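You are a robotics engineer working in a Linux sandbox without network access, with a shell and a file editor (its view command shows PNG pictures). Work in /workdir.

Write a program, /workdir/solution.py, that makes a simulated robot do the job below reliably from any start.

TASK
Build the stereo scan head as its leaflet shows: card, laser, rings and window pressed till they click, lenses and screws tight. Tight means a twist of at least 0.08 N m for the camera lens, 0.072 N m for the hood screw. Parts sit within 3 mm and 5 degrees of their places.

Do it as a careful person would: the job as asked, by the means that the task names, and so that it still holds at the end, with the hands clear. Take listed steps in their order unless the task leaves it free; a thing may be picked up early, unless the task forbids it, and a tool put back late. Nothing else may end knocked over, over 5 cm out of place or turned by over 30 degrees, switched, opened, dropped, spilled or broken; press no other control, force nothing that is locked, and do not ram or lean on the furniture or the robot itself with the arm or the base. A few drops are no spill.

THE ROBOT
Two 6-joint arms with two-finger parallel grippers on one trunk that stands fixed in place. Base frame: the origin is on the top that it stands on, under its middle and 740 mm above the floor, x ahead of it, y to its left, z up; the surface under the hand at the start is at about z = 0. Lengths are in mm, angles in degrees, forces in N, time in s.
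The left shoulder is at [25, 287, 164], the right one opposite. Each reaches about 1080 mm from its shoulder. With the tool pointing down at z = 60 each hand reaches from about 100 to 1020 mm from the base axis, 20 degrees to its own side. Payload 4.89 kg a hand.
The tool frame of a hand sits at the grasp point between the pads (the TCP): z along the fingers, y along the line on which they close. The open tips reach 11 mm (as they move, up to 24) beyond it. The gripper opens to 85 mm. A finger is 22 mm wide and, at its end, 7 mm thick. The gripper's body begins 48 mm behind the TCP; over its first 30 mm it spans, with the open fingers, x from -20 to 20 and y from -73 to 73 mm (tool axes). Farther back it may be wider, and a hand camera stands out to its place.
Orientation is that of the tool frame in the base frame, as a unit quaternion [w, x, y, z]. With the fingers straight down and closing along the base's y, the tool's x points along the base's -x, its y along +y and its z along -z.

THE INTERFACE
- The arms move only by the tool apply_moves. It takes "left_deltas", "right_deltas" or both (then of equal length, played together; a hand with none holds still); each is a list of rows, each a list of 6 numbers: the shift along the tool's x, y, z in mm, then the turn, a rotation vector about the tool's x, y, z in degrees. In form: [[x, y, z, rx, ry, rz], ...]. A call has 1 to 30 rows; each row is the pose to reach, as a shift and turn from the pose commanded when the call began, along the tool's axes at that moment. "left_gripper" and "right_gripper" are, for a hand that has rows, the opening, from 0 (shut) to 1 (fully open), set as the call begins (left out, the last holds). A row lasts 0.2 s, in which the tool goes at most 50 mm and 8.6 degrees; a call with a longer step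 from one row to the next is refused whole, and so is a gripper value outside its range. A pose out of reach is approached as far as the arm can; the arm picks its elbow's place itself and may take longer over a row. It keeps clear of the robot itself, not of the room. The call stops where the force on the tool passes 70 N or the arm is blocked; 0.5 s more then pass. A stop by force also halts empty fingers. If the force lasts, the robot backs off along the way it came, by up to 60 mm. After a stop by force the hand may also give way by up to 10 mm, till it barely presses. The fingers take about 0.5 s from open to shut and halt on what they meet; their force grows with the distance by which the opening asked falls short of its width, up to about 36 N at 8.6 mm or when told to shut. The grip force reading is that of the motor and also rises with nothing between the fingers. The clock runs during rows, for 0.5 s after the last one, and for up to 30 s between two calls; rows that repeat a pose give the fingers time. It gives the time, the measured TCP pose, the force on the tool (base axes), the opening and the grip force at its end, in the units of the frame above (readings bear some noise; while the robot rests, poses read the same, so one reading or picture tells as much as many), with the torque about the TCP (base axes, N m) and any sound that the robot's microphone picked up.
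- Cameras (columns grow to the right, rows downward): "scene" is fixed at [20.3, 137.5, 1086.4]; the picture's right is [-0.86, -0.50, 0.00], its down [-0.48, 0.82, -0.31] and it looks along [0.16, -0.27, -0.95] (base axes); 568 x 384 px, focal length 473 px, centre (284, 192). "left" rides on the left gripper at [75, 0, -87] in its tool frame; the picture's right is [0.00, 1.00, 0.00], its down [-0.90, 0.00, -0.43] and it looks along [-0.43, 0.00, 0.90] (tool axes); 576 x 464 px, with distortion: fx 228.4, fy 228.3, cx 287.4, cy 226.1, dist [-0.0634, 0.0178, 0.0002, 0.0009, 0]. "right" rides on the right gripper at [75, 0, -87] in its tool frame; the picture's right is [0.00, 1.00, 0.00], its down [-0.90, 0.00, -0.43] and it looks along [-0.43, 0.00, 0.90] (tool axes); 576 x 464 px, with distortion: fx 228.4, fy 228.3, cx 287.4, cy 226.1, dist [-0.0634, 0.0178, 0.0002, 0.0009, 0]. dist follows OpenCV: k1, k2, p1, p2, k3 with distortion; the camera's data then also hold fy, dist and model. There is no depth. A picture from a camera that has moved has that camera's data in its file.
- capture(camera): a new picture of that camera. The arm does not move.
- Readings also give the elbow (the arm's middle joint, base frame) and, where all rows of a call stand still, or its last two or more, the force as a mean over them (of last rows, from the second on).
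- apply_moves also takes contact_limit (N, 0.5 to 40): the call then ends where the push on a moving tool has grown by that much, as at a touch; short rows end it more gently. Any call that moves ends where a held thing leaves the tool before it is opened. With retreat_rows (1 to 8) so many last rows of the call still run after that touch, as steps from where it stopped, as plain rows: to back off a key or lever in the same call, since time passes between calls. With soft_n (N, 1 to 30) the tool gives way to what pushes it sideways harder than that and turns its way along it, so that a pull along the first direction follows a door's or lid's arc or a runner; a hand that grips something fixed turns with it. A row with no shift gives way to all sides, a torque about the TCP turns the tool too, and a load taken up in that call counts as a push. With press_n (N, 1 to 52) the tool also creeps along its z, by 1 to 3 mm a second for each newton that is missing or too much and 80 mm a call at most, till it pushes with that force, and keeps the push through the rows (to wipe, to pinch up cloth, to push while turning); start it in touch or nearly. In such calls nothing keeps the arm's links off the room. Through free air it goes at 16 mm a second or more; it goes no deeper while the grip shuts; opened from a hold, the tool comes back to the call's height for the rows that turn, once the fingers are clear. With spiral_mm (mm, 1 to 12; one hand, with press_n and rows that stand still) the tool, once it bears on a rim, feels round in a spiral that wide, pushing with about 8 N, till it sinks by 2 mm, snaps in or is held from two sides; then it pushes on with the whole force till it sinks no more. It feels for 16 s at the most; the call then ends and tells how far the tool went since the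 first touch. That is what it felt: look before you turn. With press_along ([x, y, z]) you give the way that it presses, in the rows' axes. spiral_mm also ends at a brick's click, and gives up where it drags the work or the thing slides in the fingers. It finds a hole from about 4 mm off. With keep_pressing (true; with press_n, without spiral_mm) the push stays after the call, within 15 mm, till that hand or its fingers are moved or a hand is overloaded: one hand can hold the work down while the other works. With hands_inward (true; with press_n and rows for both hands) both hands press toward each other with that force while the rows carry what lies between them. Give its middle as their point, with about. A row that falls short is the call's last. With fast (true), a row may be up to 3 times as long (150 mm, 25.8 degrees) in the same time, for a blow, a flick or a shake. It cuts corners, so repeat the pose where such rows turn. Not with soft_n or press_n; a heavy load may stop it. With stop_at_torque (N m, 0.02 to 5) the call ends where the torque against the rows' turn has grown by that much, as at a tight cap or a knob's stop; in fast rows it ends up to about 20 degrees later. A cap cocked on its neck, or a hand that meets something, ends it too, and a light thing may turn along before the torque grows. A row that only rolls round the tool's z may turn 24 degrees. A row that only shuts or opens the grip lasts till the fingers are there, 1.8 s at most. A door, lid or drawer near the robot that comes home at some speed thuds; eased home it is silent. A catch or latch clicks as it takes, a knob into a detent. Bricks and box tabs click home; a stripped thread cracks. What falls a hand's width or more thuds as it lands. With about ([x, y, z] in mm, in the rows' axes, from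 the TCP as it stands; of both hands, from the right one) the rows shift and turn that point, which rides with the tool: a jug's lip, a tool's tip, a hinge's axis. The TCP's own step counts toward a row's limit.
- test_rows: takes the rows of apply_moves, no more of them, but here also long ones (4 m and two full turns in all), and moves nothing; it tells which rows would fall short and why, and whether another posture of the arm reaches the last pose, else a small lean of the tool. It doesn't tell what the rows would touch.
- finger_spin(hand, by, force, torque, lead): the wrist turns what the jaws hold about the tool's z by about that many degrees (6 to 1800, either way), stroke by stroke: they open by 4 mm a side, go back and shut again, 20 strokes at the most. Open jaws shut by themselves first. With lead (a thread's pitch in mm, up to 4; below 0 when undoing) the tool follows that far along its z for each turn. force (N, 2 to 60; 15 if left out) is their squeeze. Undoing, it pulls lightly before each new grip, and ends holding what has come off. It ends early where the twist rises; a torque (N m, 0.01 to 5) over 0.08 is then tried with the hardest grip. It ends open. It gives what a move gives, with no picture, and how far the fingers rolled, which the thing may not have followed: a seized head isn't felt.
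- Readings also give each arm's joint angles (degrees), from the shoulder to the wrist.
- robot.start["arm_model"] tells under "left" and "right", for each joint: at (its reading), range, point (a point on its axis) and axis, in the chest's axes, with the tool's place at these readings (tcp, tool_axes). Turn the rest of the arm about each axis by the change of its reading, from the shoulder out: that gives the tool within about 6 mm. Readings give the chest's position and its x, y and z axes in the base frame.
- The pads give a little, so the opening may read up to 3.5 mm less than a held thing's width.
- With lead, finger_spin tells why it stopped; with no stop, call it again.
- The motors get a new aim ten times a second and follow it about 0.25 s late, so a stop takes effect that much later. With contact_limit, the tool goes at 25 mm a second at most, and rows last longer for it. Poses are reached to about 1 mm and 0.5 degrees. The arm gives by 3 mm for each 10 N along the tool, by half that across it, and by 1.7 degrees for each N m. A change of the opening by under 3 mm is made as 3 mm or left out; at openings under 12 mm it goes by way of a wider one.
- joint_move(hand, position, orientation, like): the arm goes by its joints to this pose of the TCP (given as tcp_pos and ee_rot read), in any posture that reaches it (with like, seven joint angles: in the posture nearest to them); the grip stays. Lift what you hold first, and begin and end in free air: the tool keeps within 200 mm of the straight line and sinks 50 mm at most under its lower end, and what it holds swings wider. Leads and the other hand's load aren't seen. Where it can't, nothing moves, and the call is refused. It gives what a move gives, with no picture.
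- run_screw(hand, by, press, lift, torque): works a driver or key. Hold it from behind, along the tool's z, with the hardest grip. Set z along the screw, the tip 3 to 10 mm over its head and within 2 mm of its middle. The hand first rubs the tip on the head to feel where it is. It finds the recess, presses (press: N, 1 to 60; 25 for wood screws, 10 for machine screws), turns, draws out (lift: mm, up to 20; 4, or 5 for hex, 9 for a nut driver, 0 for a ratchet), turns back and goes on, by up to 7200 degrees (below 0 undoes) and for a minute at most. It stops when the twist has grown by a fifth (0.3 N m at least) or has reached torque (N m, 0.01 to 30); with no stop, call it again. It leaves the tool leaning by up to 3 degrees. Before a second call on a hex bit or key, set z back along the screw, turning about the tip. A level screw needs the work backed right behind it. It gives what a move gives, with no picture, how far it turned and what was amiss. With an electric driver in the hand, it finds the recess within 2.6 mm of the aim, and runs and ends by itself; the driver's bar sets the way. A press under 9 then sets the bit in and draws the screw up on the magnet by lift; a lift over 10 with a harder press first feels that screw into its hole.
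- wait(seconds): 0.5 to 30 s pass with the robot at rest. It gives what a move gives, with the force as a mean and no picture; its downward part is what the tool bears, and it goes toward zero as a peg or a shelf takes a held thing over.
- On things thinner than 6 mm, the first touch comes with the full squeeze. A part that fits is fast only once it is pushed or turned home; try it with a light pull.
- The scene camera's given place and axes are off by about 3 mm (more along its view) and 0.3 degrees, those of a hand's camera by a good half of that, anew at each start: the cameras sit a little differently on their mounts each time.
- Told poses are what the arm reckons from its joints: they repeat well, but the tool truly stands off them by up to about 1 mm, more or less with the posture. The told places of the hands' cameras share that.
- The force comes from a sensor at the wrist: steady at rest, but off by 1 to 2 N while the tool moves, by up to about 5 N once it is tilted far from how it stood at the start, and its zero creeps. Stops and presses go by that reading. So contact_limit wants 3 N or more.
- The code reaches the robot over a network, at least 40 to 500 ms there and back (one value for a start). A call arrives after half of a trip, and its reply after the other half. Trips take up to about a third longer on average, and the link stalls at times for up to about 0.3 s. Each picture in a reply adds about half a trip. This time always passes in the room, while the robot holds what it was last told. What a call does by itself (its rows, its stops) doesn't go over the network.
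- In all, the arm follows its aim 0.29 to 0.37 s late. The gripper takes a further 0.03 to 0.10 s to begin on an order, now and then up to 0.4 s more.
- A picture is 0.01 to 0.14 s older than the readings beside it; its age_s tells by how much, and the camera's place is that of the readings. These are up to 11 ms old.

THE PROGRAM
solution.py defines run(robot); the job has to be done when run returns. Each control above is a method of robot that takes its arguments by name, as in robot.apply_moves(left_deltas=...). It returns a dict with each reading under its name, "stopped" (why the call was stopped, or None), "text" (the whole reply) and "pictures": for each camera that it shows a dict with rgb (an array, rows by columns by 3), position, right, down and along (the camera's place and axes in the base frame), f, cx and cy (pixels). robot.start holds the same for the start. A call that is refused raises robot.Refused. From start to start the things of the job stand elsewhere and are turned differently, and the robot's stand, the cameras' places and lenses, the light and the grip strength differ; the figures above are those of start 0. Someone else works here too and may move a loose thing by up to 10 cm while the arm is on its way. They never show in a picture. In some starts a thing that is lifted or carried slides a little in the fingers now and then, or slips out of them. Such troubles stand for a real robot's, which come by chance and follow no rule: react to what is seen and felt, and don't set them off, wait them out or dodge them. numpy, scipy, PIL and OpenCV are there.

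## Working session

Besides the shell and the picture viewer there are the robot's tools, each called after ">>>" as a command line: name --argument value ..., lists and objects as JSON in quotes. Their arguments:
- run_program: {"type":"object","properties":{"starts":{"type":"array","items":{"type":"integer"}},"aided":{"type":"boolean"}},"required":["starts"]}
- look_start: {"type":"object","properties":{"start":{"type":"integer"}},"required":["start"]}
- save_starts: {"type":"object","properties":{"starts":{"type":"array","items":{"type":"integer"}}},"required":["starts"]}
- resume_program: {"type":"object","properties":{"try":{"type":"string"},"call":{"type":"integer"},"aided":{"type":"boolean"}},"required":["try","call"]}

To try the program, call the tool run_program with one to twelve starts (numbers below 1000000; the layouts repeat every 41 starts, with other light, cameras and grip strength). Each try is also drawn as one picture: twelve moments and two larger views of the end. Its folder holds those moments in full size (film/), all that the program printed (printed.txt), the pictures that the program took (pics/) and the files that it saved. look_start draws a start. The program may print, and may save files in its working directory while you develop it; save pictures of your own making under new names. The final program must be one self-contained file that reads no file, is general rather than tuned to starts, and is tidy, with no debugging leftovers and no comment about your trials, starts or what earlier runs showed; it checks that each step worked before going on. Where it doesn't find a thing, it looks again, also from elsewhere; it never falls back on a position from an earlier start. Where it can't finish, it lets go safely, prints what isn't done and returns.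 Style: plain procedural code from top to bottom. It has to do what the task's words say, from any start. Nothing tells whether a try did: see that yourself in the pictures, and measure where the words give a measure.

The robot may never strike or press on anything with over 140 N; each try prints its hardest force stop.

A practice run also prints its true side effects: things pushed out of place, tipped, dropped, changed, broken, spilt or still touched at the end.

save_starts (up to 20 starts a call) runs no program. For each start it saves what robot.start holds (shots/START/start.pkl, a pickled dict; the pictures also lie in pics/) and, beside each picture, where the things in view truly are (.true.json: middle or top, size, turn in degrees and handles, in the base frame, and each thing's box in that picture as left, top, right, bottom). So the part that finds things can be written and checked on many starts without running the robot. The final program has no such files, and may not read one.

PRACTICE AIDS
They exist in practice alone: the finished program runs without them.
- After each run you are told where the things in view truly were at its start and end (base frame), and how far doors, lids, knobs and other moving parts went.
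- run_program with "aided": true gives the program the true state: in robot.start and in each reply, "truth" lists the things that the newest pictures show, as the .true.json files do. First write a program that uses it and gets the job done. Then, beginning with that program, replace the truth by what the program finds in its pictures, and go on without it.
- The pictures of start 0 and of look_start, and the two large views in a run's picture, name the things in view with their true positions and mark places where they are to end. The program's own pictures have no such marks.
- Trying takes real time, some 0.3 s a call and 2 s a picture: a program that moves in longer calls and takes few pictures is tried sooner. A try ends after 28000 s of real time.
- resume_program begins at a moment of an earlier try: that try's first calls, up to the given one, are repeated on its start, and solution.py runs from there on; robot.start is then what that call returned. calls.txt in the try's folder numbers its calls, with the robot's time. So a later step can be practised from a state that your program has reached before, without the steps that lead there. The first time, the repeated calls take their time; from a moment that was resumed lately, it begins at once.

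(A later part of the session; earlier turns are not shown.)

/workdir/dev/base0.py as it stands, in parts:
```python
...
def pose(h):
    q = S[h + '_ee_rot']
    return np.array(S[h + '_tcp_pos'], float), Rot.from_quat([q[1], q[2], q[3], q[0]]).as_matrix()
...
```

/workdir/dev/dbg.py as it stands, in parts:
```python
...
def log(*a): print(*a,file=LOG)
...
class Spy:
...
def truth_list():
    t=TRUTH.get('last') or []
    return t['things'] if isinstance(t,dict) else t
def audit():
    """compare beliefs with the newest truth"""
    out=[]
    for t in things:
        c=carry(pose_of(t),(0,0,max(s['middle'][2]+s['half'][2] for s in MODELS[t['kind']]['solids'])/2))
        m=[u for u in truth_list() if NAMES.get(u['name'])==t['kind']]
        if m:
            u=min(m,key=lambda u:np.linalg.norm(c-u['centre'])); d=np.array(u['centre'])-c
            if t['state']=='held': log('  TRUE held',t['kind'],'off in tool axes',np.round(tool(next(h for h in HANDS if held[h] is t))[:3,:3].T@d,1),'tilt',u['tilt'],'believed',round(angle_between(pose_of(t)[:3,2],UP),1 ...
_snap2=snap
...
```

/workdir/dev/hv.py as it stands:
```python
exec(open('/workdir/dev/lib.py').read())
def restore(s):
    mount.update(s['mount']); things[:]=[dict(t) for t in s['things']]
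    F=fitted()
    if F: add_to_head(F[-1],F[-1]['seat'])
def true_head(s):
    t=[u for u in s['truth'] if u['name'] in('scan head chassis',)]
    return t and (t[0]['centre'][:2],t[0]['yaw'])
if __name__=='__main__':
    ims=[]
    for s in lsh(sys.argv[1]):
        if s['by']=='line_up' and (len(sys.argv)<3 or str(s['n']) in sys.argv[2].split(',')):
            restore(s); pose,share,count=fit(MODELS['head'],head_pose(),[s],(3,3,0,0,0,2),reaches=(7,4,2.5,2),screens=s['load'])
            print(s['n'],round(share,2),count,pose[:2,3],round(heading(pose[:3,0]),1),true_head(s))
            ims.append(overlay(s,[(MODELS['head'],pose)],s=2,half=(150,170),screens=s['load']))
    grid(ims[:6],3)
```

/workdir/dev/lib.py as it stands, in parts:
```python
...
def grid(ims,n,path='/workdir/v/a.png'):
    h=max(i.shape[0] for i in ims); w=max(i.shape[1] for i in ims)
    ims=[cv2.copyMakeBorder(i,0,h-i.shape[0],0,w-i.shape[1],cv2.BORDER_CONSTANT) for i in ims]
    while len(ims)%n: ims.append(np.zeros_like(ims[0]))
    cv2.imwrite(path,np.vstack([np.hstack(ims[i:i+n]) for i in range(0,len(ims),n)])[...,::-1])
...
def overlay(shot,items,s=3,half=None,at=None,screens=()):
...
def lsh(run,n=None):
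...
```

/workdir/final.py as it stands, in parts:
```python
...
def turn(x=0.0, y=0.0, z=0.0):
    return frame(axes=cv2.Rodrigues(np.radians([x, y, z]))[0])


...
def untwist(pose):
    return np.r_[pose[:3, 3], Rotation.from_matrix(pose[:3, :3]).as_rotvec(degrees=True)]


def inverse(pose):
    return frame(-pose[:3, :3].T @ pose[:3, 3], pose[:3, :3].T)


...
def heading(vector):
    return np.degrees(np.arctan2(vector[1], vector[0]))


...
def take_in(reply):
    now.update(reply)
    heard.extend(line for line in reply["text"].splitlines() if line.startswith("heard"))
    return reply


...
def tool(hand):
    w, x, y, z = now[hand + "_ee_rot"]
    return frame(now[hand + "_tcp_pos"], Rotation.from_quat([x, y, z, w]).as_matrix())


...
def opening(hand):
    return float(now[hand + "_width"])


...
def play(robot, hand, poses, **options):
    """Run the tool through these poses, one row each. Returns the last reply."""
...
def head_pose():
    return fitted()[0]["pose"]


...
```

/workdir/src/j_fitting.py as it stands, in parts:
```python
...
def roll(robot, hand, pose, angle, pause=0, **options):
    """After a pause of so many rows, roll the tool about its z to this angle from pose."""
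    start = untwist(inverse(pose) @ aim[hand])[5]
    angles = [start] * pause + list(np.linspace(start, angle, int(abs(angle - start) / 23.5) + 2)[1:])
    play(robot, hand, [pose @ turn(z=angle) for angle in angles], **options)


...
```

View /workdir/v/a.png

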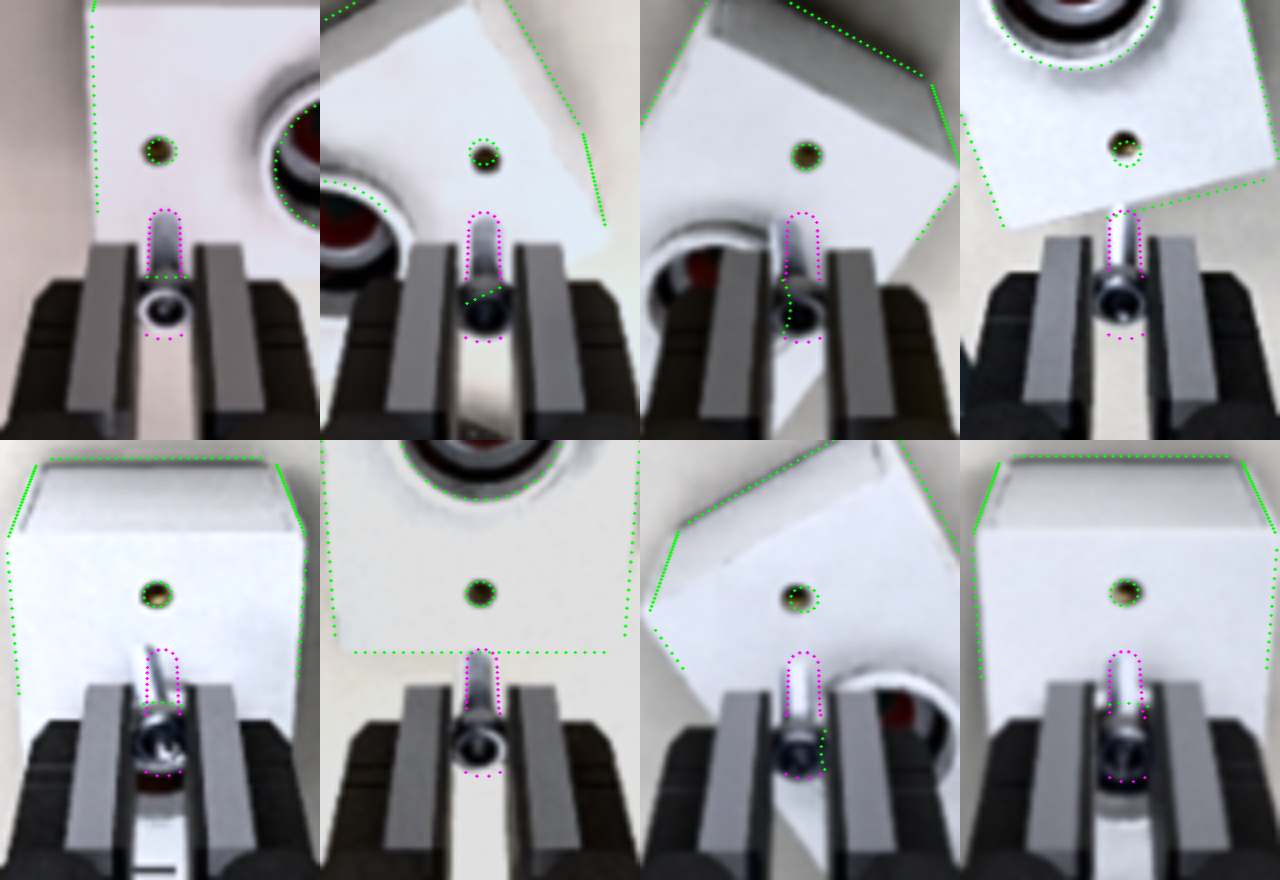

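```bash
cd /workdir; for s in 2 3 5 6 7 9 11 14; do echo "== $s"; dev/lg 031_start$s 200 | awk '/===== 7/{f=1} /===== 9/{f=0} f' | awk '/> way/{w=$4" "$8} /TOUCH/{t=$0} /> short/{s=1; match(t,/[lr]:\[[^]]*\]/); p=substr(t,RSTART,RLENGTH); next} s==1&&/^#/{match($0,/[lr]:\[.*w[0-9.]*/); print w,"touch",p,"shut",substr($0,RSTART,RLENGTH); s=0} /TRUE held screw/{print "     ",$0} /slipped|missed/{print}' ; done | sed 's/off in tool axes//' | cut -c1-150
```

```text
== 2
right 0.0 touch r:[117.5, -111.0, 24.1] shut r:[117.6, -111.1, 24.3] F[-0.7, 0.0, 0.4] w4.0
        TRUE held screw  [-0.3  0.   1.1] tilt 0 believed 0.1
left 0.0 touch l:[360.5, 0.5, 46.4] shut l:[360.4, 0.2, 45.2] F[-0.3, 0.0, 0.7] w8.7
right 0.0 touch l:[360.5, 0.1, 45.0] shut r:[361.1, -0.3, 45.2] F[-0.8, -0.3, 0.7] w8.7
right 0.0 touch r:[359.5, 2.6, 24.0] shut r:[359.5, 2.6, 24.0] F[-0.9, -0.1, 0.3] w3.6
        TRUE held screw  [-0.3 -0.5 -1.6] tilt 3 believed 0.2
left 40.0 touch l:[245.8, -382.5, 25.7] shut l:[245.8, -382.4, 25.7] F[-0.7, 0.7, 0.4] w4.0
right 0.0 touch r:[441.2, -409.9, 24.0] shut r:[441.2, -409.9, 24.1] F[-0.6, 0.0, 0.5] w4.0
  > TROUBLE the screw slipped out of the right hand
right 0.0 touch r:[441.2, -409.9, 24.0] shut r:[432.8, -394.6, 32.7] F[-1.2, -0.4, 0.7] w4.0
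        TRUE held screw  [-0.7  0.1  0.3] tilt 1 believed 0.2
== 3
right 0.0 touch r:[54.8, -152.6, 24.2] shut r:[55.0, -152.7, 25.3] F[-0.3, -1.2, 4.2] w4.0
  > TROUBLE the screw slipped out of the right hand
right 0.0 touch r:[54.3, -153.8, 24.1] shut r:[54.3, -153.8, 24.1] F[-0.1, -0.5, 0.3] w4.0
        TRUE held screw  [-0.2 -0.1 -1.3] tilt 1 believed 0.1
left 40.0 touch l:[224.5, -358.1, 25.7] shut l:[224.6, -358.2, 25.8] F[0.6, 1.6, 0.8] w4.0
== 5
left 0.0 touch l:[452.3, -188.1, 23.7] shut l:[452.9, -188.4, 25.6] F[0.5, 0.9, 4.0] w3.5
  > TROUBLE the screw slipped out of the left hand
right 0.0 touch r:[453.2, -188.9, 24.0] shut r:[453.1, -188.9, 24.2] F[-0.4, -0.3, 0.3] w4.0
        TRUE held screw  [ 0.5  0.5 -0.5] tilt 1 believed 0.3
== 6
left 0.0 touch l:[175.3, -262.3, 24.1] shut l:[175.3, -262.3, 24.5] F[-0.1, -0.4, 1.6] w4.1
        TRUE held screw  [-0.5 -0.3  0.2] tilt 2 believed 0.1
right 20.0 touch r:[199.9, -144.0, 26.7] shut r:[199.8, -144.0, 26.7] F[0.4, -0.3, -0.4] w4.1
  > TROUBLE the screw slipped out of the right hand
right 0.0 touch r:[192.8, -58.2, 24.0] shut r:[192.8, -58.3, 24.0] F[-0.3, -0.2, 0.3] w4.1
        TRUE held screw  [ 0.6  0.9 -1.5] tilt 1 believed 0.0
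== 7
right 0.0 touch r:[454.8, -319.4, 24.0] shut r:[454.7, -319.2, 24.8] F[0.2, 1.4, 1.9] w4.0
        TRUE held screw  [-0.5 -1.9  1. ] tilt 6 believed 0.4
left 0.0 touch l:[338.2, 13.9, 24.5] shut l:[338.1, 13.9, 25.1] F[-0.2, 0.3, 2.5] w3.6
left 0.0 touch r:[339.7, -19.6, 46.0] shut l:[339.6, -21.0, 45.5] F[0.3, -0.1, 1.5] w8.8
        TRUE held screw  [ 0.3 -0.5  0. ] tilt 1 believed 0.4
right 0.0 touch r:[46.9, -121.2, 24.1] shut r:[46.9, -121.2, 24.1] F[0.3, 0.9, 0.5] w4.0
right 0.0 touch l:[359.8, 20.6, 44.1] shut r:[360.3, 21.6, 45.3] F[-0.1, 1.8, 0.5] w8.8
        TRUE held screw  [ 0.1 -0.7 -0.5] tilt 1 believed 0.3
== 9
right 0.0 touch r:[25.2, -165.0, 24.1] shut r:[25.2, -165.0, 24.2] F[0.7, 1.0, -0.4] w4.0
        TRUE held screw  [ 0.1 -0.2  0.2] tilt 0 believed 0.2
== 11
left 0.0 touch l:[390.2, -258.5, 24.4] shut l:[390.2, -258.4, 24.5] F[0.1, 0.0, 0.2] w3.9
        TRUE held screw  [-0.  -0.   0.8] tilt 1 believed 0.3
right 26.37 touch r:[117.3, -108.5, 77.1] shut r:[178.8, -350.4, 26.6] F[0.2, 0.5, 2.9] w26.0
left 20.0 touch l:[289.0, -339.2, 27.0] shut l:[289.0, -339.3, 27.9] F[-0.7, 0.7, 2.5] w3.9
  > TROUBLE the right hand missed the screw
right 0.0 touch l:[291.6, -340.4, 28.4] shut r:[293.0, -340.6, 31.9] F[-0.4, 0.1, -0.7] w20.0
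  > TROUBLE the right hand missed the screw
right 0.0 touch l:[291.6, -340.4, 28.4] shut r:[294.8, -340.0, 30.0] F[-0.2, 0.3, -0.8] w20.0
  > TROUBLE the right hand missed the screw
right 0.0 touch l:[291.6, -340.4, 28.4] shut r:[292.9, -340.7, 34.2] F[-0.3, 0.5, -0.9] w20.7
  > TROUBLE the right hand missed the screw
right 0.0 touch l:[291.6, -340.4, 28.4] shut r:[292.6, -340.4, 33.9] F[0.0, 0.5, 0.0] w20.7
  > TROUBLE the right hand missed the screw
left 20.0 touch l:[292.7, -341.5, 26.8] shut l:[292.8, -341.4, 27.8] F[-0.2, -0.3, 2.2] w3.7
  > TROUBLE the right hand missed the screw
left 20.0 touch l:[291.0, -340.8, 27.0] shut l:[291.4, -340.9, 27.7] F[-0.3, -0.4, 2.1] w3.9
  > TROUBLE the right hand missed the screw
left 20.0 touch l:[295.5, -340.4, 26.8] shut l:[295.5, -340.3, 27.0] F[-0.6, -0.4, 0.6] w3.9
        TRUE held screw  [ 0.2 -0.3 -1.7] tilt 1 believed 0.3
== 14
left 0.0 touch l:[483.0, -287.1, 23.9] shut l:[483.3, -287.3, 26.8] F[-1.7, -0.3, 4.9] w2.8
  > TROUBLE the screw slipped out of the left hand
left 0.0 touch l:[247.6, -51.9, 23.9] shut l:[247.6, -51.9, 23.9] F[-0.4, 0.0, 0.7] w4.0
        TRUE held screw  [-0.2  0.3  1.3] tilt 1 believed 0.3
left 0.0 touch l:[484.5, -289.4, 23.9] shut l:[484.5, -289.4, 23.9] F[-1.1, -0.4, 0.4] w4.0
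        TRUE held screw  [ 0.6 -1.5  1. ] tilt 7 believed 0.3
  > TROUBLE the screw slipped out of the right hand
right 40.0 touch r:[204.2, -446.9, 25.4] shut r:[204.3, -447.0, 25.5] F[1.7, 2.2, 0.9] w4.0
left 0.0 touch l:[189.2, -295.9, 23.9] shut l:[189.2, -295.9, 24.0] F[-0.2, -0.3, 0.3] w4.0
left 0.0 touch l:[341.9, -17.3, 24.2] shut l:[342.0, -17.4, 24.7] F[-0.9, -0.2, 1.0] w4.0
        TRUE held screw  [0.1 0.3 0.5] tilt 0 believed 0.1
```

```bash
cd /workdir; dev/sm 031_start2 "touch|way|short|ribs|close|strokes|spin" 130 | awk '/===== 8/{exit} 1' | sed -n '5,75p'
```

```text
 TRUE held card [ 0.3 -2.6 -0.1] tilt 0 believed 0.3
 > head 1.0 1 360 [-0.09 1.04 0. 0. 0. 0.21]
 > probe [0. 0.] [ 0.1 -0.03] 3.8
 > pressed 24 True -0.2
 > top -1.02
 > fitted card -1.02
 > head 0.92 1 432 [-0.02 0.08 0. 0. 0. -0.04]
===== 2 sink 105
 TRUE held sink [ 0.5 -0.4 0.5] tilt 0 believed 0.2
 > head 1.04 1 418 [-0.09 -0.04 0. 0. 0. 0.08]
 > probe [0. 0.] [-0.07 0.15] -0.1
 > top -0.62
 > fitted sink -0.62
 > head 1.02 1 418 [-0.04 0.16 0. 0. 0. -0. ]
===== 3 laser 125
 > handover [ 0.13 0.48 0.17 -0.07 -0.17 -0.07]
 TRUE held laser [-0. -0.5 -0.5] tilt 0 believed 0.0
 > head 0.67 7 441 [0.12 0.08 0. 0. 0. 0.01]
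 > probe [0. 0.] [-0.34 -0.02] 4.98
 > pressed 24 True -2.02
 > top -0.22
 > fitted laser -0.22
 > head 0.69 7 438 [ 0.32 -0.28 0. 0. 0. -0.03]
===== 4 module 172
 TRUE held module [ 0.3 -0. -0.4] tilt 0 believed 0.2
 > head 0.82 7 252 [-0.28 -0.13 0. 0. 0. -0.08]
 > probe [0. 0.] [ 0.1 -0.1] -0.1
 > top 0.28
 > fitted module 0.28
 > head 0.83 7 285 [ 0.07 -0.17 0. 0. 0. 0.04]
===== 5 module 192
 TRUE held module [-0.2 -0.3 -0.3] tilt 0 believed 0.2
 > head 0.81 7 217 [ 0.35 -0.47 0. 0. 0. -0.31]
 > probe [0. 0.] [ 0.03 -0.57] -0.1
 > top 0.08
 > fitted module 0.08
 > head 0.83 7 247 [-8.88 -0.21 0. 0. 0. 0.04]
===== 6 hood 215
 TRUE held hood [-0.7 0.4 0.4] tilt 1 believed 0.4
 > head 0.59 7 249 [ 9.55 0.18 0. 0. 0. -0.02]
 > head 0.76 9 1392 [ 9. 0.98 0. -0. -0. -179.7 ]
 TRUE held hood [-0.8 0.3 0.4] tilt 0 believed 0.3
 > head 0.67 7 252 [ 0.01 1.28 0. 0. 0. -0.38]
 > probe [0. 0.] [-0.34 0.07] 1.8
 > top 1.18
 > fitted hood 1.18
 > head 0.8 7 298 [-1.54 0.39 0. 0. 0. 0.21]
===== 7 screw 250
 > handover [ 0.12 -1.05 -0.02 -0. -0.17 -0.23]
 TRUE held screw [-0.3 0. 1.1] tilt 0 believed 0.1
 > head 0.68 7 582 [-0.68 0.05 0. 0. 0. 0.31]
 > probe [0. 0.] [-0.14 -0.48] 22.65
 > probe [0.4 0.2] [-0.52 0.49] 22.85
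 > probe [0.6 0. ] [ 0.97 -0.7 ] 22.75
 > probe [-0.8 -0.2] [-0.58 -0.01] 22.55
 > probe [0.4 0.4] [0.22 0.05] 22.75
 > probe [1.2 0.2] [0.7 0.28] 22.75
 > probe [0.2 1. ] [0.46 0.77] 22.75
 > probe [-1.4 0. ] [-1.59 0.11] 22.85
 > probe [-0.8 -0.8] [-0.24 -0.59] 22.45
 > probe [ 0.4 -1. ] [ 0.32 -1.35] 22.45
 > probe [1.4 0. ] [ 0.73 -0.12] 22.45
 > probe [-1.2 0.8] [-0.98 1.26] 22.75
 > probe [-1.2 -0.6] [-1.44 -0.58] 22.65
 > probe [-0.2 1. ] [-0.01 0.43] 22.45
 > probe [1.2 0.8] [1.56 0.85] 22.45
 > probe [ 1.6 -0.2] [ 1.54 -0.26] 22.65
 > probe [-0.6 -1.2] [-1.05 -0.45] 22.55
 > probe [-1.2 0.6] [-1.2 0.24] 22.55
 > probe [-0.2 1.2] [0.37 0.76] 22.25
 > probe [-0.6 -1.2] [-0.66 -0.32] 22.45
```

```bash
cd /workdir; dev/lg 031_start11 330 | awk '/===== 8/{f=1} f' | grep -B4 -A2 "TROUBLE" | head -50 | cut -c1-330
```

```text
  > handover [-0.15 -0.72  0.31  0.26  0.23  0.07]
#550 1629.0 {'right': 1, 'right_gripper': 0.0} r:[343.0, -38.5, 115.2] F[-1.8, -2.3, -1.1] w0.0  
#551 1630.2 {'right': 1, 'right_gripper': 0.27058823529411763} r:[342.3, -37.1, 114.0] F[-3.5, -1.7, -2.5] w22.8  
#552 1631.7 {'right': 4} r:[364.9, -78.2, 132.0] F[-3.9, -0.2, -2.8] w22.8  
  > TROUBLE the right hand missed the screw
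#553 1636.1 {'right': 17} r:[437.2, -483.3, 466.7] F[-0.1, 0.8, -1.2] w22.8  
#554 1640.8 {'left': 19} l:[290.7, -339.8, 83.1] F[-0.8, -0.3, -0.7] w3.9  
--
#566 1673.7 {'right': 5, 'contact_limit': 5} r:[293.1, -340.6, 31.9] F[-0.3, 0.5, -0.5] w20.0  
  > short 7.49
#567 1674.6 {'right': 1, 'right_gripper': 0.24705882352941178} r:[293.0, -340.6, 31.9] F[-0.4, 0.1, -0.7] w20.0  
#568 1676.2 {'right': 4} r:[291.9, -340.4, 75.5] F[-0.6, 0.3, -1.3] w20.0  
  > TROUBLE the right hand missed the screw
  > way screw right 26.04 False 21 0.0
#569 1677.6 {'right': 1, 'right_gripper': 0.24705882352941178} r:[292.0, -340.4, 75.4] F[-0.3, 0.6, -1.4] w20.0  
--
#575 1690.6 {'right': 8, 'contact_limit': 3} r:[294.8, -340.0, 30.0] F[-0.3, 0.4, -0.6] w20.0 right hand out of reach, approached as far as the arm can: row 3 (row 3: the arm would meet the robot's body; short by 3.0 mm and 0.0 degrees) 
  > short 5.59
#576 1691.6 {'right': 1, 'right_gripper': 0.24705882352941178} r:[294.8, -340.0, 30.0] F[-0.2, 0.3, -0.8] w20.0  
#577 1693.1 {'right': 4} r:[294.4, -339.7, 75.6] F[-0.2, 0.0, -1.2] w20.0  
  > TROUBLE the right hand missed the screw
#578 1694.3 {'left': 1, 'left_gripper': 0.10588235294117647} l:[437.0, 483.6, 467.4] F[-0.5, -1.1, 0.1] w9.9  
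#579 1697.3 {'left': 11} l:[365.1, 193.5, 361.1] F[0.6, -1.2, 0.7] w9.9  
--
#638 1784.4 {'right': 5, 'contact_limit': 5} r:[292.9, -340.7, 34.1] F[-0.1, 0.8, -0.5] w20.7 right hand out of reach, approached as far as the arm can: row 5 (row 5: the arm would meet the robot's body; short by 5.0 mm and 0.0 degrees) 
  > short 9.69
#639 1785.4 {'right': 1, 'right_gripper': 0.24705882352941178} r:[292.9, -340.7, 34.2] F[-0.3, 0.5, -0.9] w20.7  
#640 1787.0 {'right': 4} r:[292.1, -340.3, 74.3] F[-0.3, 0.2, -1.1] w20.7  
  > TROUBLE the right hand missed the screw
  > way screw right 12.04 False 21 0.0
#641 1788.4 {'right': 1, 'right_gripper': 0.24705882352941178} r:[292.2, -340.3, 74.4] F[-0.3, 0.4, -1.2] w20.7  
--
#646 1799.8 {'right': 5, 'contact_limit': 5} r:[292.6, -340.4, 33.8] F[-0.2, 0.6, -0.1] w20.7 right hand out of reach, approached as far as the arm can: row 5 (row 5: the arm would meet the robot's body; short by 5.0 mm and 0.0 degrees) 
  > short 9.39
#647 1800.8 {'right': 1, 'right_gripper': 0.24705882352941178} r:[292.6, -340.4, 33.9] F[0.0, 0.5, 0.0] w20.7  
#648 1802.4 {'right': 4} r:[291.8, -340.0, 75.2] F[-0.1, 0.2, -0.9] w20.7  
  > TROUBLE the right hand missed the screw
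  > way screw left 11.29 False 21 20.0
#649 1804.0 {'left': 1, 'left_gripper': 0.24705882352941178} l:[437.5, 483.1, 467.2] F[-0.6, -0.8, -0.2] w20.7  
--
#653 snap left by approach
  > close screw [0.62 0.69 0.65 0.62 0.49] 0.8 [  3.54   1.38  28.83 176.19  -0.   -21.63]
  > way screw left 10.61 False 21 20.0
#654 1820.6 {'left': 1, 'left_gripper': 0.24705882352941178} l:[311.4, -340.4, 73.4] F[-0.4, -0.5, -0.4] w20.7  
  > TROUBLE the right hand finds no way aside
#655 1826.3 {'left': 1, 'left_gripper': 0.10588235294117647} l:[311.4, -340.4, 73.4] F[-0.4, -0.3, -0.1] w9.9  
#656 1831.5 {'left': 22} l:[435.4, 13.4, 337.9] F[0.8, -1.4, 0.6] w9.9  
--
  > handover [ 0.32  0.04 -0.14  0.01  0.1  -0.08]
#737 1983.0 {'right': 1, 'right_gripper': 0.0} r:[342.8, -38.1, 115.9] F[-2.1, -3.3, -1.1] w0.0  
```

```bash
cd /workdir; grep -n "finger_spin" runs/031_start5/log.txt | head -1 | cut -c1-100; grep -B2 -m1 "finger_spin" runs/031_start5/log.txt | cut -c1-120; grep -B2 -m1 "finger_spin" runs/031_start6/log.txt | cut -c1-120; cat > solution.py <<'E'
exec(open('/workdir/dev/dbg.py').read())
def run(robot):
    robot=Spy(robot); take_in(robot.start)
    for h in HANDS: aim[h]=tool(h)
    hand=min(HANDS,key=lambda h:tool(h)[2,3]); pose=aim[hand]@turn(z=35); pose[2,3]+=0.3; aim[hand]=pose@turn(z=-35)
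    G=hand+'_gripper'
    def tq(tag):
        log('  TQ',tag,now[hand+'_wrist_torque'],'F',now[hand+'_ft_force'],'w',opening(hand),'grip',now[hand+'_finger_force'],'at',untwist(inverse(pose)@tool(hand)).round(1),now['stopped'])
    def yaw(tag):
        robot.capture(camera=hand); take_in(robot.wait(seconds=0.5))
        m=[u for u in truth_list() if u['name']=='hood screw' and u['centre'][2]>30]
        h=[u for u in truth_list() if u['name']=='scan head hood']
        log('  YAW',tag,[(u['centre'],u['yaw']) for u in m+h])
    def opened(a=-35): roll(robot,hand,pose,a,2,**{G:0.2})
    def spin(tag,**k):
        opened(); r=take_in(robot.finger_spin(hand=hand,by=60.0,lead=0.01,**k)); aim[hand]=pose@turn(z=untwist(inverse(pose)@tool(hand))[5]); play(robot,hand,[aim[hand]]); log('  SPIN',tag,k,r['stopped']); yaw(tag)
    def firm(tag,a,b,step,**k):
        opened(a); tq(tag+' open'); play(robot,hand,[aim[hand]]*2,**{G:0.0}); tq(tag+' shut')
        play(robot,hand,[pose@turn(z=x) for x in np.linspace(a,b,int(abs(b-a)/step)+1)[1:]],**k); tq(tag+' turned')
        take_in(robot.wait(seconds=0.5)); tq(tag+' +0.5'); take_in(robot.wait(seconds=2)); tq(tag+' +2')
        aim[hand]=pose@turn(z=untwist(inverse(pose)@tool(hand))[5])
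        play(robot,hand,[aim[hand]]*2,**{G:0.2}); tq(tag+' reopened'); yaw(tag)
    yaw('first'); log(truth_list()[0])
    firm('slow',-20,20,4); firm('fast',-30,30,20); firm('small',-5,5,2)
    for t in (0.08,0.1,0.12,0.15): firm(f'stop{t}',-30,30,4,stop_at_torque=t)
    for t in (0.085,0.1,0.12,0.15): spin('hard',force=60,torque=t)
    firm('undo',30,-30,4); firm('undo',30,-30,4); firm('undo',30,-30,4)
    for i in range(3): firm('redo stop .05',-30,30,4,stop_at_torque=0.05)
    for i in range(4): firm('redo small',-5,10,2)
    firm('undo',30,-30,4); firm('undo',30,-30,4)
    for i in range(4): spin('redo hard',force=60,torque=0.1)
E
```

```text
652:#468 1075.0 finger_spin {'hand': 'left', 'by': 70.0, 'torque': 0.11, 'lead': 0.01} l:[244.3, -15
  > top -0.85
#467 1067.4 apply_moves {'left_deltas': 2} l:[244.3, -151.3, 72.9] F[-0.3, 0.2, 1.1] w16.0  
#468 1075.0 finger_spin {'hand': 'left', 'by': 70.0, 'torque': 0.11, 'lead': 0.01} l:[244.3, -151.4, 72.9] F[0.1, 0.7, 0
  > top -0.45
#343 629.4 apply_moves {'right_deltas': 2} r:[257.1, -162.9, 73.3] F[-0.5, -0.1, 0.4] w16.0  
#344 636.7 finger_spin {'hand': 'right', 'by': 70.0, 'torque': 0.11, 'lead': 0.01} r:[257.0, -162.8, 74.3] F[-0.7, 0.0, 
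```

>>> resume_program --try "031_start9" --call 345 --aided true

```text
start 9: the program ran to its end; ended at 1058 s after 194 calls; force stops 0; side effects: none; picture: runs/032_start9/film.png
truly, at the start (base frame, mm): scan head chassis middle [252.0, -26.0, 23.0], turned -92.0 degrees; copper heat sink middle [405.0, -156.0, 17.0], turned -132.0 degrees; camera module middle [105.0, 132.0, 18.0], turned 15.0 degrees; camera module middle [485.0, 276.0, 18.0], turned 65.0 degrees; scan head hood middle [127.0, -50.0, 25.0], turned -80.0 degrees; circuit card middle [361.0, -308.0, 22.0], turned -96.0 degrees; laser module middle [203.0, -207.0, 10.0], turned -88.0 degrees; camera lens middle [344.0, 24.0, 13.0], turned -143.0 degrees; camera lens middle [237.0, 163.0, 13.0], turned -170.0 degrees; lamp ring middle [132.0, 272.0, 6.0], turned 10.0 degrees; lamp ring middle [396.0, 149.0, 6.0], turned 150.0 degrees; scan head leaflet middle [591.0, -33.0, 133.0], turned -89.0 degrees; card and screw holder middle [338.0, -306.0, 8.0], turned -96.0 degrees; target tower middle [335.0, 272.0, 52.0], turned -90.0 degrees; cross screwdriver middle [419.0, -12.0, 15.0], turned -84.0 degrees; target tower middle [335.0, 328.0, 52.0], turned -90.0 degrees
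truly, at the end (base frame, mm): scan head chassis middle [252.0, -26.0, 23.0], turned -92.0 degrees; camera module middle [250.0, -94.0, 24.0], turned -92.0 degrees; scan head hood middle [253.0, -26.0, 31.0], turned -92.0 degrees; laser module middle [248.0, -46.0, 27.0], turned -90.0 degrees; camera lens middle [237.0, 163.0, 13.0], turned -170.0 degrees; lamp ring middle [132.0, 272.0, 6.0], turned 10.0 degrees; hood screw middle [249.0, -130.0, 40.0], turned -39.0 degrees; laser window middle [100.0, -319.0, 8.0], turned 107.0 degrees; card and screw holder middle [338.0, -306.0, 8.0], turned -96.0 degrees; cross screwdriver middle [419.0, -12.0, 15.0], turned -84.0 degrees; scan head leaflet middle [591.0, -33.0, 133.0], turned -89.0 degrees; thumb screw middle [273.0, 272.0, 39.0], turned -90.0 degrees; green heel post middle [211.0, 272.0, 37.0], turned -90.0 degrees; clamp holder middle [273.0, 300.0, 12.0], turned -90.0 degrees; roller middle [273.0, -565.0, 27.0], turned 0.0 degrees; roller middle [213.0, -565.0, 27.0], turned 0.0 degrees
```

```bash
cd /workdir; grep -E "TQ|YAW|SPIN|^\{" runs/032_start9/log.txt | grep -v "reopened\| +0.5" | sed 's/  */ /g; s/stopped in row/row/; s/(left hand).*/STOP/' | awk '/TQ.* open /{match($0,/\[[^]]*\]/); split(substr($0,RSTART+1,RLENGTH-2),a,","); o=a[3]; next} /TQ.* shut /{match($0,/\[[^]]*\]/); split(substr($0,RSTART+1,RLENGTH-2),a,","); s=a[3]; next} /TQ.* turned /{t=$0; next} /TQ.* \+2 /{match($0,/\[[^]]*\]/); split(substr($0,RSTART+1,RLENGTH-2),a,","); print t, "| open",o,"shut",s,"+2",a[3]; next} {print}' | cut -c1-220
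```

```text
 YAW first [([250.0, -130.0, 40.0], 45.0), ([253.0, -26.0, 31.0], -92.0)]
{'name': 'scan head chassis', 'centre': [253.0, -26.0, 23.0], 'size': [234.0, 58.0, 46.0], 'yaw': -92.0, 'tilt': 0, 'foot_top_z': [0.0, 46.0]}
 TQ slow turned [-0.11, 0.04, -0.01] F [0.3, 0.5, 0.3] w 8.8 grip 26.2 at [-0.1 0. 0.3 -0. -0.2 19.9] None | open  -0.01 shut  -0.02 +2  -0.03
 YAW slow [([249.0, -131.0, 40.0], 5.0), ([252.0, -26.0, 31.0], -92.0)]
 TQ fast turned [-0.18, 0.06, 0.04] F [-0.1, 0.8, 0.4] w 8.8 grip 26.1 at [-0.2 -0.1 0.3 0.1 -0.1 29.8] None | open  -0.04 shut  -0.03 +2  -0.02
 YAW fast [([249.0, -131.0, 40.0], -36.0), ([253.0, -26.0, 31.0], -92.0)]
 TQ small turned [-0.2, -0.13, 0.0] F [-1.3, 1.2, 0.6] w 8.8 grip 26.7 at [-0.2 0.3 0.1 0.1 -0.2 5.1] None | open  -0.02 shut  -0.04 +2  -0.03
 YAW small [([249.0, -131.0, 40.0], -36.0), ([253.0, -26.0, 31.0], -92.0)]
 TQ stop0.08 turned [-0.13, 0.08, -0.07] F [0.5, 0.6, 0.1] w 8.8 grip 25.5 at [ -0.3 0.3 0.2 0.1 -0.1 -21.5] row 3 STOP | open  -0.01 shut  -0.02 +2  0.0
 YAW stop0.08 [([249.0, -131.0, 40.0], -36.0), ([253.0, -26.0, 31.0], -92.0)]
 TQ stop0.1 turned [-0.14, -0.06, -0.08] F [-0.4, 0.5, 0.2] w 8.8 grip 25.6 at [ -0.5 0.2 0.2 0.1 -0.1 -22.9] row 3 STOP | open  -0.02 shut  -0.05 +2  -0.04
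 YAW stop0.1 [([249.0, -131.0, 40.0], -36.0), ([253.0, -26.0, 31.0], -92.0)]
 TQ stop0.12 turned [0.0, -0.01, 0.01] F [-0.2, -0.2, 0.0] w 8.8 grip 25.8 at [-0. -0.1 0.2 0.1 -0.2 30. ] None | open  -0.02 shut  -0.03 +2  -0.04
 YAW stop0.12 [([249.0, -131.0, 40.0], -39.0), ([253.0, -26.0, 31.0], -92.0)]
 TQ stop0.15 turned [-0.19, -0.08, 0.02] F [-0.6, 1.1, 0.0] w 8.8 grip 26.0 at [-0.2 -0.1 0.2 0.1 -0.2 29.7] None | open  -0.02 shut  -0.04 +2  -0.02
 YAW stop0.15 [([249.0, -131.0, 40.0], -40.0), ([253.0, -26.0, 31.0], -92.0)]
 SPIN hard {'force': 60, 'torque': 0.085} the twist at the wrist rose to the torque asked for
 YAW hard [([249.0, -131.0, 40.0], -41.0), ([253.0, -26.0, 31.0], -92.0)]
 SPIN hard {'force': 60, 'torque': 0.1} the twist at the wrist rose to the torque asked for
 YAW hard [([249.0, -131.0, 40.0], -41.0), ([252.0, -26.0, 31.0], -92.0)]
 SPIN hard {'force': 60, 'torque': 0.12} None
 YAW hard [([249.0, -131.0, 40.0], -42.0), ([253.0, -26.0, 31.0], -92.0)]
 SPIN hard {'force': 60, 'torque': 0.15} None
 YAW hard [([249.0, -131.0, 40.0], -43.0), ([252.0, -27.0, 31.0], -92.0)]
 TQ undo turned [-0.03, 0.07, -0.06] F [0.0, 0.3, 0.5] w 8.8 grip 26.4 at [ -0.3 -0.3 -0. -0.1 -0.2 -29.6] None | open  -0.03 shut  -0.02 +2  -0.03
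 YAW undo [([249.0, -131.0, 40.0], -41.0), ([253.0, -27.0, 31.0], -92.0)]
 TQ undo turned [-0.17, 0.03, -0.08] F [0.8, -2.3, 0.2] w 8.8 grip 25.4 at [ -0.2 -0.5 -0.1 -0. -0.3 -29.9] None | open  -0.02 shut  -0.01 +2  -0.05
 YAW undo [([249.0, -130.0, 40.0], -39.0), ([252.0, -26.0, 31.0], -92.0)]
 TQ undo turned [-0.15, -0.02, -0.03] F [-0.4, 0.8, 0.1] w 8.8 grip 25.3 at [ 0.1 -0.6 -0.1 -0. -0.2 -30.1] None | open  -0.02 shut  -0.03 +2  -0.02
 YAW undo [([249.0, -131.0, 40.0], -2.0), ([252.0, -26.0, 31.0], -92.0)]
 TQ redo stop .05 turned [-0.13, 0.0, -0.05] F [0.0, 0.5, 0.1] w 8.8 grip 25.8 at [ 0.2 -0.1 -0. -0. -0.2 -4.3] row 8 STOP | open  -0.02 shut  -0.02 +2  -0.01
 YAW redo stop .05 [([249.0, -131.0, 40.0], -24.0), ([253.0, -26.0, 31.0], -92.0)]
 TQ redo stop .05 turned [-0.05, 0.07, -0.06] F [0.3, 0.0, 0.3] w 8.8 grip 25.7 at [ -0. -0.2 -0. 0.1 -0.2 -29.6] row 2 STOP | open  -0.03 shut  -0.02 +2  0.0
 YAW redo stop .05 [([249.0, -131.0, 40.0], -27.0), ([253.0, -26.0, 31.0], -92.0)]
 TQ redo stop .05 turned [-0.2, -0.06, -0.07] F [-0.7, 0.9, 0.1] w 8.8 grip 25.9 at [ -0. -0.4 -0. 0.2 -0.2 -27.4] row 3 STOP | open  -0.02 shut  0.01 +2  0.0
 YAW redo stop .05 [([249.0, -131.0, 40.0], -33.0), ([253.0, -26.0, 31.0], -92.0)]
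 TQ redo small turned [-0.11, 0.02, 0.02] F [-0.1, 0.9, 1.3] w 8.8 grip 25.4 at [-0. -0.3 -0. 0.2 -0.1 9.9] None | open  -0.02 shut  -0.02 +2  -0.01
 YAW redo small [([249.0, -131.0, 40.0], -33.0), ([252.0, -26.0, 31.0], -92.0)]
 TQ redo small turned [-0.26, 0.04, 0.02] F [0.5, 1.0, -0.2] w 8.8 grip 25.5 at [-0.1 -0.2 -0. 0.1 -0.1 10. ] None | open  -0.01 shut  -0.01 +2  0.0
 YAW redo small [([249.0, -131.0, 40.0], -34.0), ([252.0, -26.0, 31.0], -92.0)]
 TQ redo small turned [-0.18, 0.02, 0.03] F [0.2, 0.7, -0.1] w 8.8 grip 25.5 at [-0.1 -0.2 -0. 0.2 -0.1 10.1] None | open  -0.02 shut  -0.04 +2  -0.02
 YAW redo small [([249.0, -131.0, 40.0], -34.0), ([252.0, -26.0, 31.0], -92.0)]
 TQ redo small turned [-0.14, 0.06, 0.07] F [0.3, 0.3, 0.1] w 8.8 grip 26.0 at [ 0.1 -0.2 -0. 0.2 -0.1 9.6] None | open  -0.02 shut  -0.03 +2  0.01
 YAW redo small [([249.0, -131.0, 40.0], -35.0), ([252.0, -26.0, 31.0], -92.0)]
 TQ undo turned [-0.17, 0.09, -0.03] F [0.1, 1.2, 0.3] w 8.8 grip 26.3 at [ 0.1 -0.6 -0. 0.2 -0. -30. ] None | open  -0.01 shut  -0.01 +2  -0.02
 YAW undo [([248.0, -131.0, 40.0], 1.0), ([252.0, -26.0, 31.0], -92.0)]
 TQ undo turned [-0.04, 0.05, -0.03] F [0.3, -0.2, 0.2] w 8.8 grip 26.0 at [ -0.3 -0.3 -0.2 -0.1 0.2 -29.9] None | open  -0.02 shut  -0.01 +2  -0.02
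 YAW undo [([249.0, -130.0, 40.0], 60.0), ([252.0, -26.0, 31.0], -92.0)]
 SPIN redo hard {'force': 60, 'torque': 0.1} None
 YAW redo hard [([249.0, -130.0, 40.0], 0.0), ([252.0, -26.0, 31.0], -92.0)]
 SPIN redo hard {'force': 60, 'torque': 0.1} the twist at the wrist rose to the torque asked for
 YAW redo hard [([249.0, -130.0, 40.0], -34.0), ([253.0, -26.0, 31.0], -92.0)]
 SPIN redo hard {'force': 60, 'torque': 0.1} None
 YAW redo hard [([249.0, -130.0, 40.0], -37.0), ([253.0, -26.0, 31.0], -92.0)]
 SPIN redo hard {'force': 60, 'torque': 0.1} None
 YAW redo hard [([249.0, -130.0, 40.0], -39.0), ([253.0, -26.0, 31.0], -92.0)]
```

```bash
cd /workdir; grep -B1 -E "> head" runs/031_start2/log.txt | grep -v "^--" | grep -v TRUE | sed -n '1,30p' | paste - - | cut -c1-130 | tail -12; cat > dev/t.py <<'E'
exec(open('/workdir/dev/hv.py').read().split("if __name__")[0])
ims=[]
for s in lsh('031_start2'):
  if 160<s['n']<225 and s['by'] in('line_up','fit_part'):
    restore(s); print(s['n'],s['by'],head_pose()[:2,3],heading(head_pose()[:3,0]),true_head(s))
    ims.append(overlay(s,[(MODELS['head'],head_pose())],s=1.5,half=(215,150),screens=s['load']))
grid(ims[1:2]+ims[4:7],2)
E
python3 dev/t.py
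```

```text
  > head 0.67 7 441 [0.12 0.08 0.   0.   0.   0.01]	#172 snap left by fit_part
  > head 0.69 7 438 [ 0.32 -0.28  0.    0.    0.   -0.03]	  > head 0.82 7 252 [-0.28 -0.13  0.    0.    0.   -0.08]
#192 snap left by fit_part	  > head 0.83 7 285 [ 0.07 -0.17  0.    0.    0.    0.04]
  > head 0.81 7 217 [ 0.35 -0.47  0.    0.    0.   -0.31]	#215 snap right by fit_part
  > head 0.83 7 247 [-8.88 -0.21  0.    0.    0.    0.04]	  > head 0.59 7 249 [ 9.55  0.18  0.    0.    0.   -0.02]
#234 snap left by look_round	  > head 0.76 9 1392 [   9.      0.98    0.     -0.     -0.   -179.7 ]
  > head 0.67 7 252 [ 0.01  1.28  0.    0.    0.   -0.38]	#250 snap right by fit_part
  > head 0.8 7 298 [-1.54  0.39  0.    0.    0.    0.21]	  > head 0.68 7 582 [-0.68  0.05  0.    0.    0.    0.31]
#337 snap right by look_round	  > head 0.69 1 1361 [ 1.15  1.23  0.    0.    0.   -1.15]
  > head 0.65 7 578 [-0.92 -1.34  0.    0.    0.    0.63]	#366 snap left by line_up
  > head 0.75 7 146 [-1.18 -1.82  0.    0.    0.    0.65]	#497 snap left by line_up
  > head 0.79 7 149 [-0.82  1.18  0.    0.    0.   -0.75]	#619 1653.0 apply_moves {'right_deltas': 11} r:[437.6, -483.6, 466.4] F[
172 fit_part [274.24 -79.96] -85.8628468142548 ([274.0, -80.0], -86.0)
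182 line_up [273.99 -80.3 ] -85.88896345910132 ([274.0, -80.0], -86.0)
192 fit_part [273.84 -80.03] -85.96711613593085 ([274.0, -80.0], -86.0)
203 line_up [273.67 -80.11] -85.92552694278122 ([274.0, -80.0], -86.0)
215 fit_part [273.23 -80.5 ] -86.23645745083739 ([274.0, -81.0], -86.0)
```

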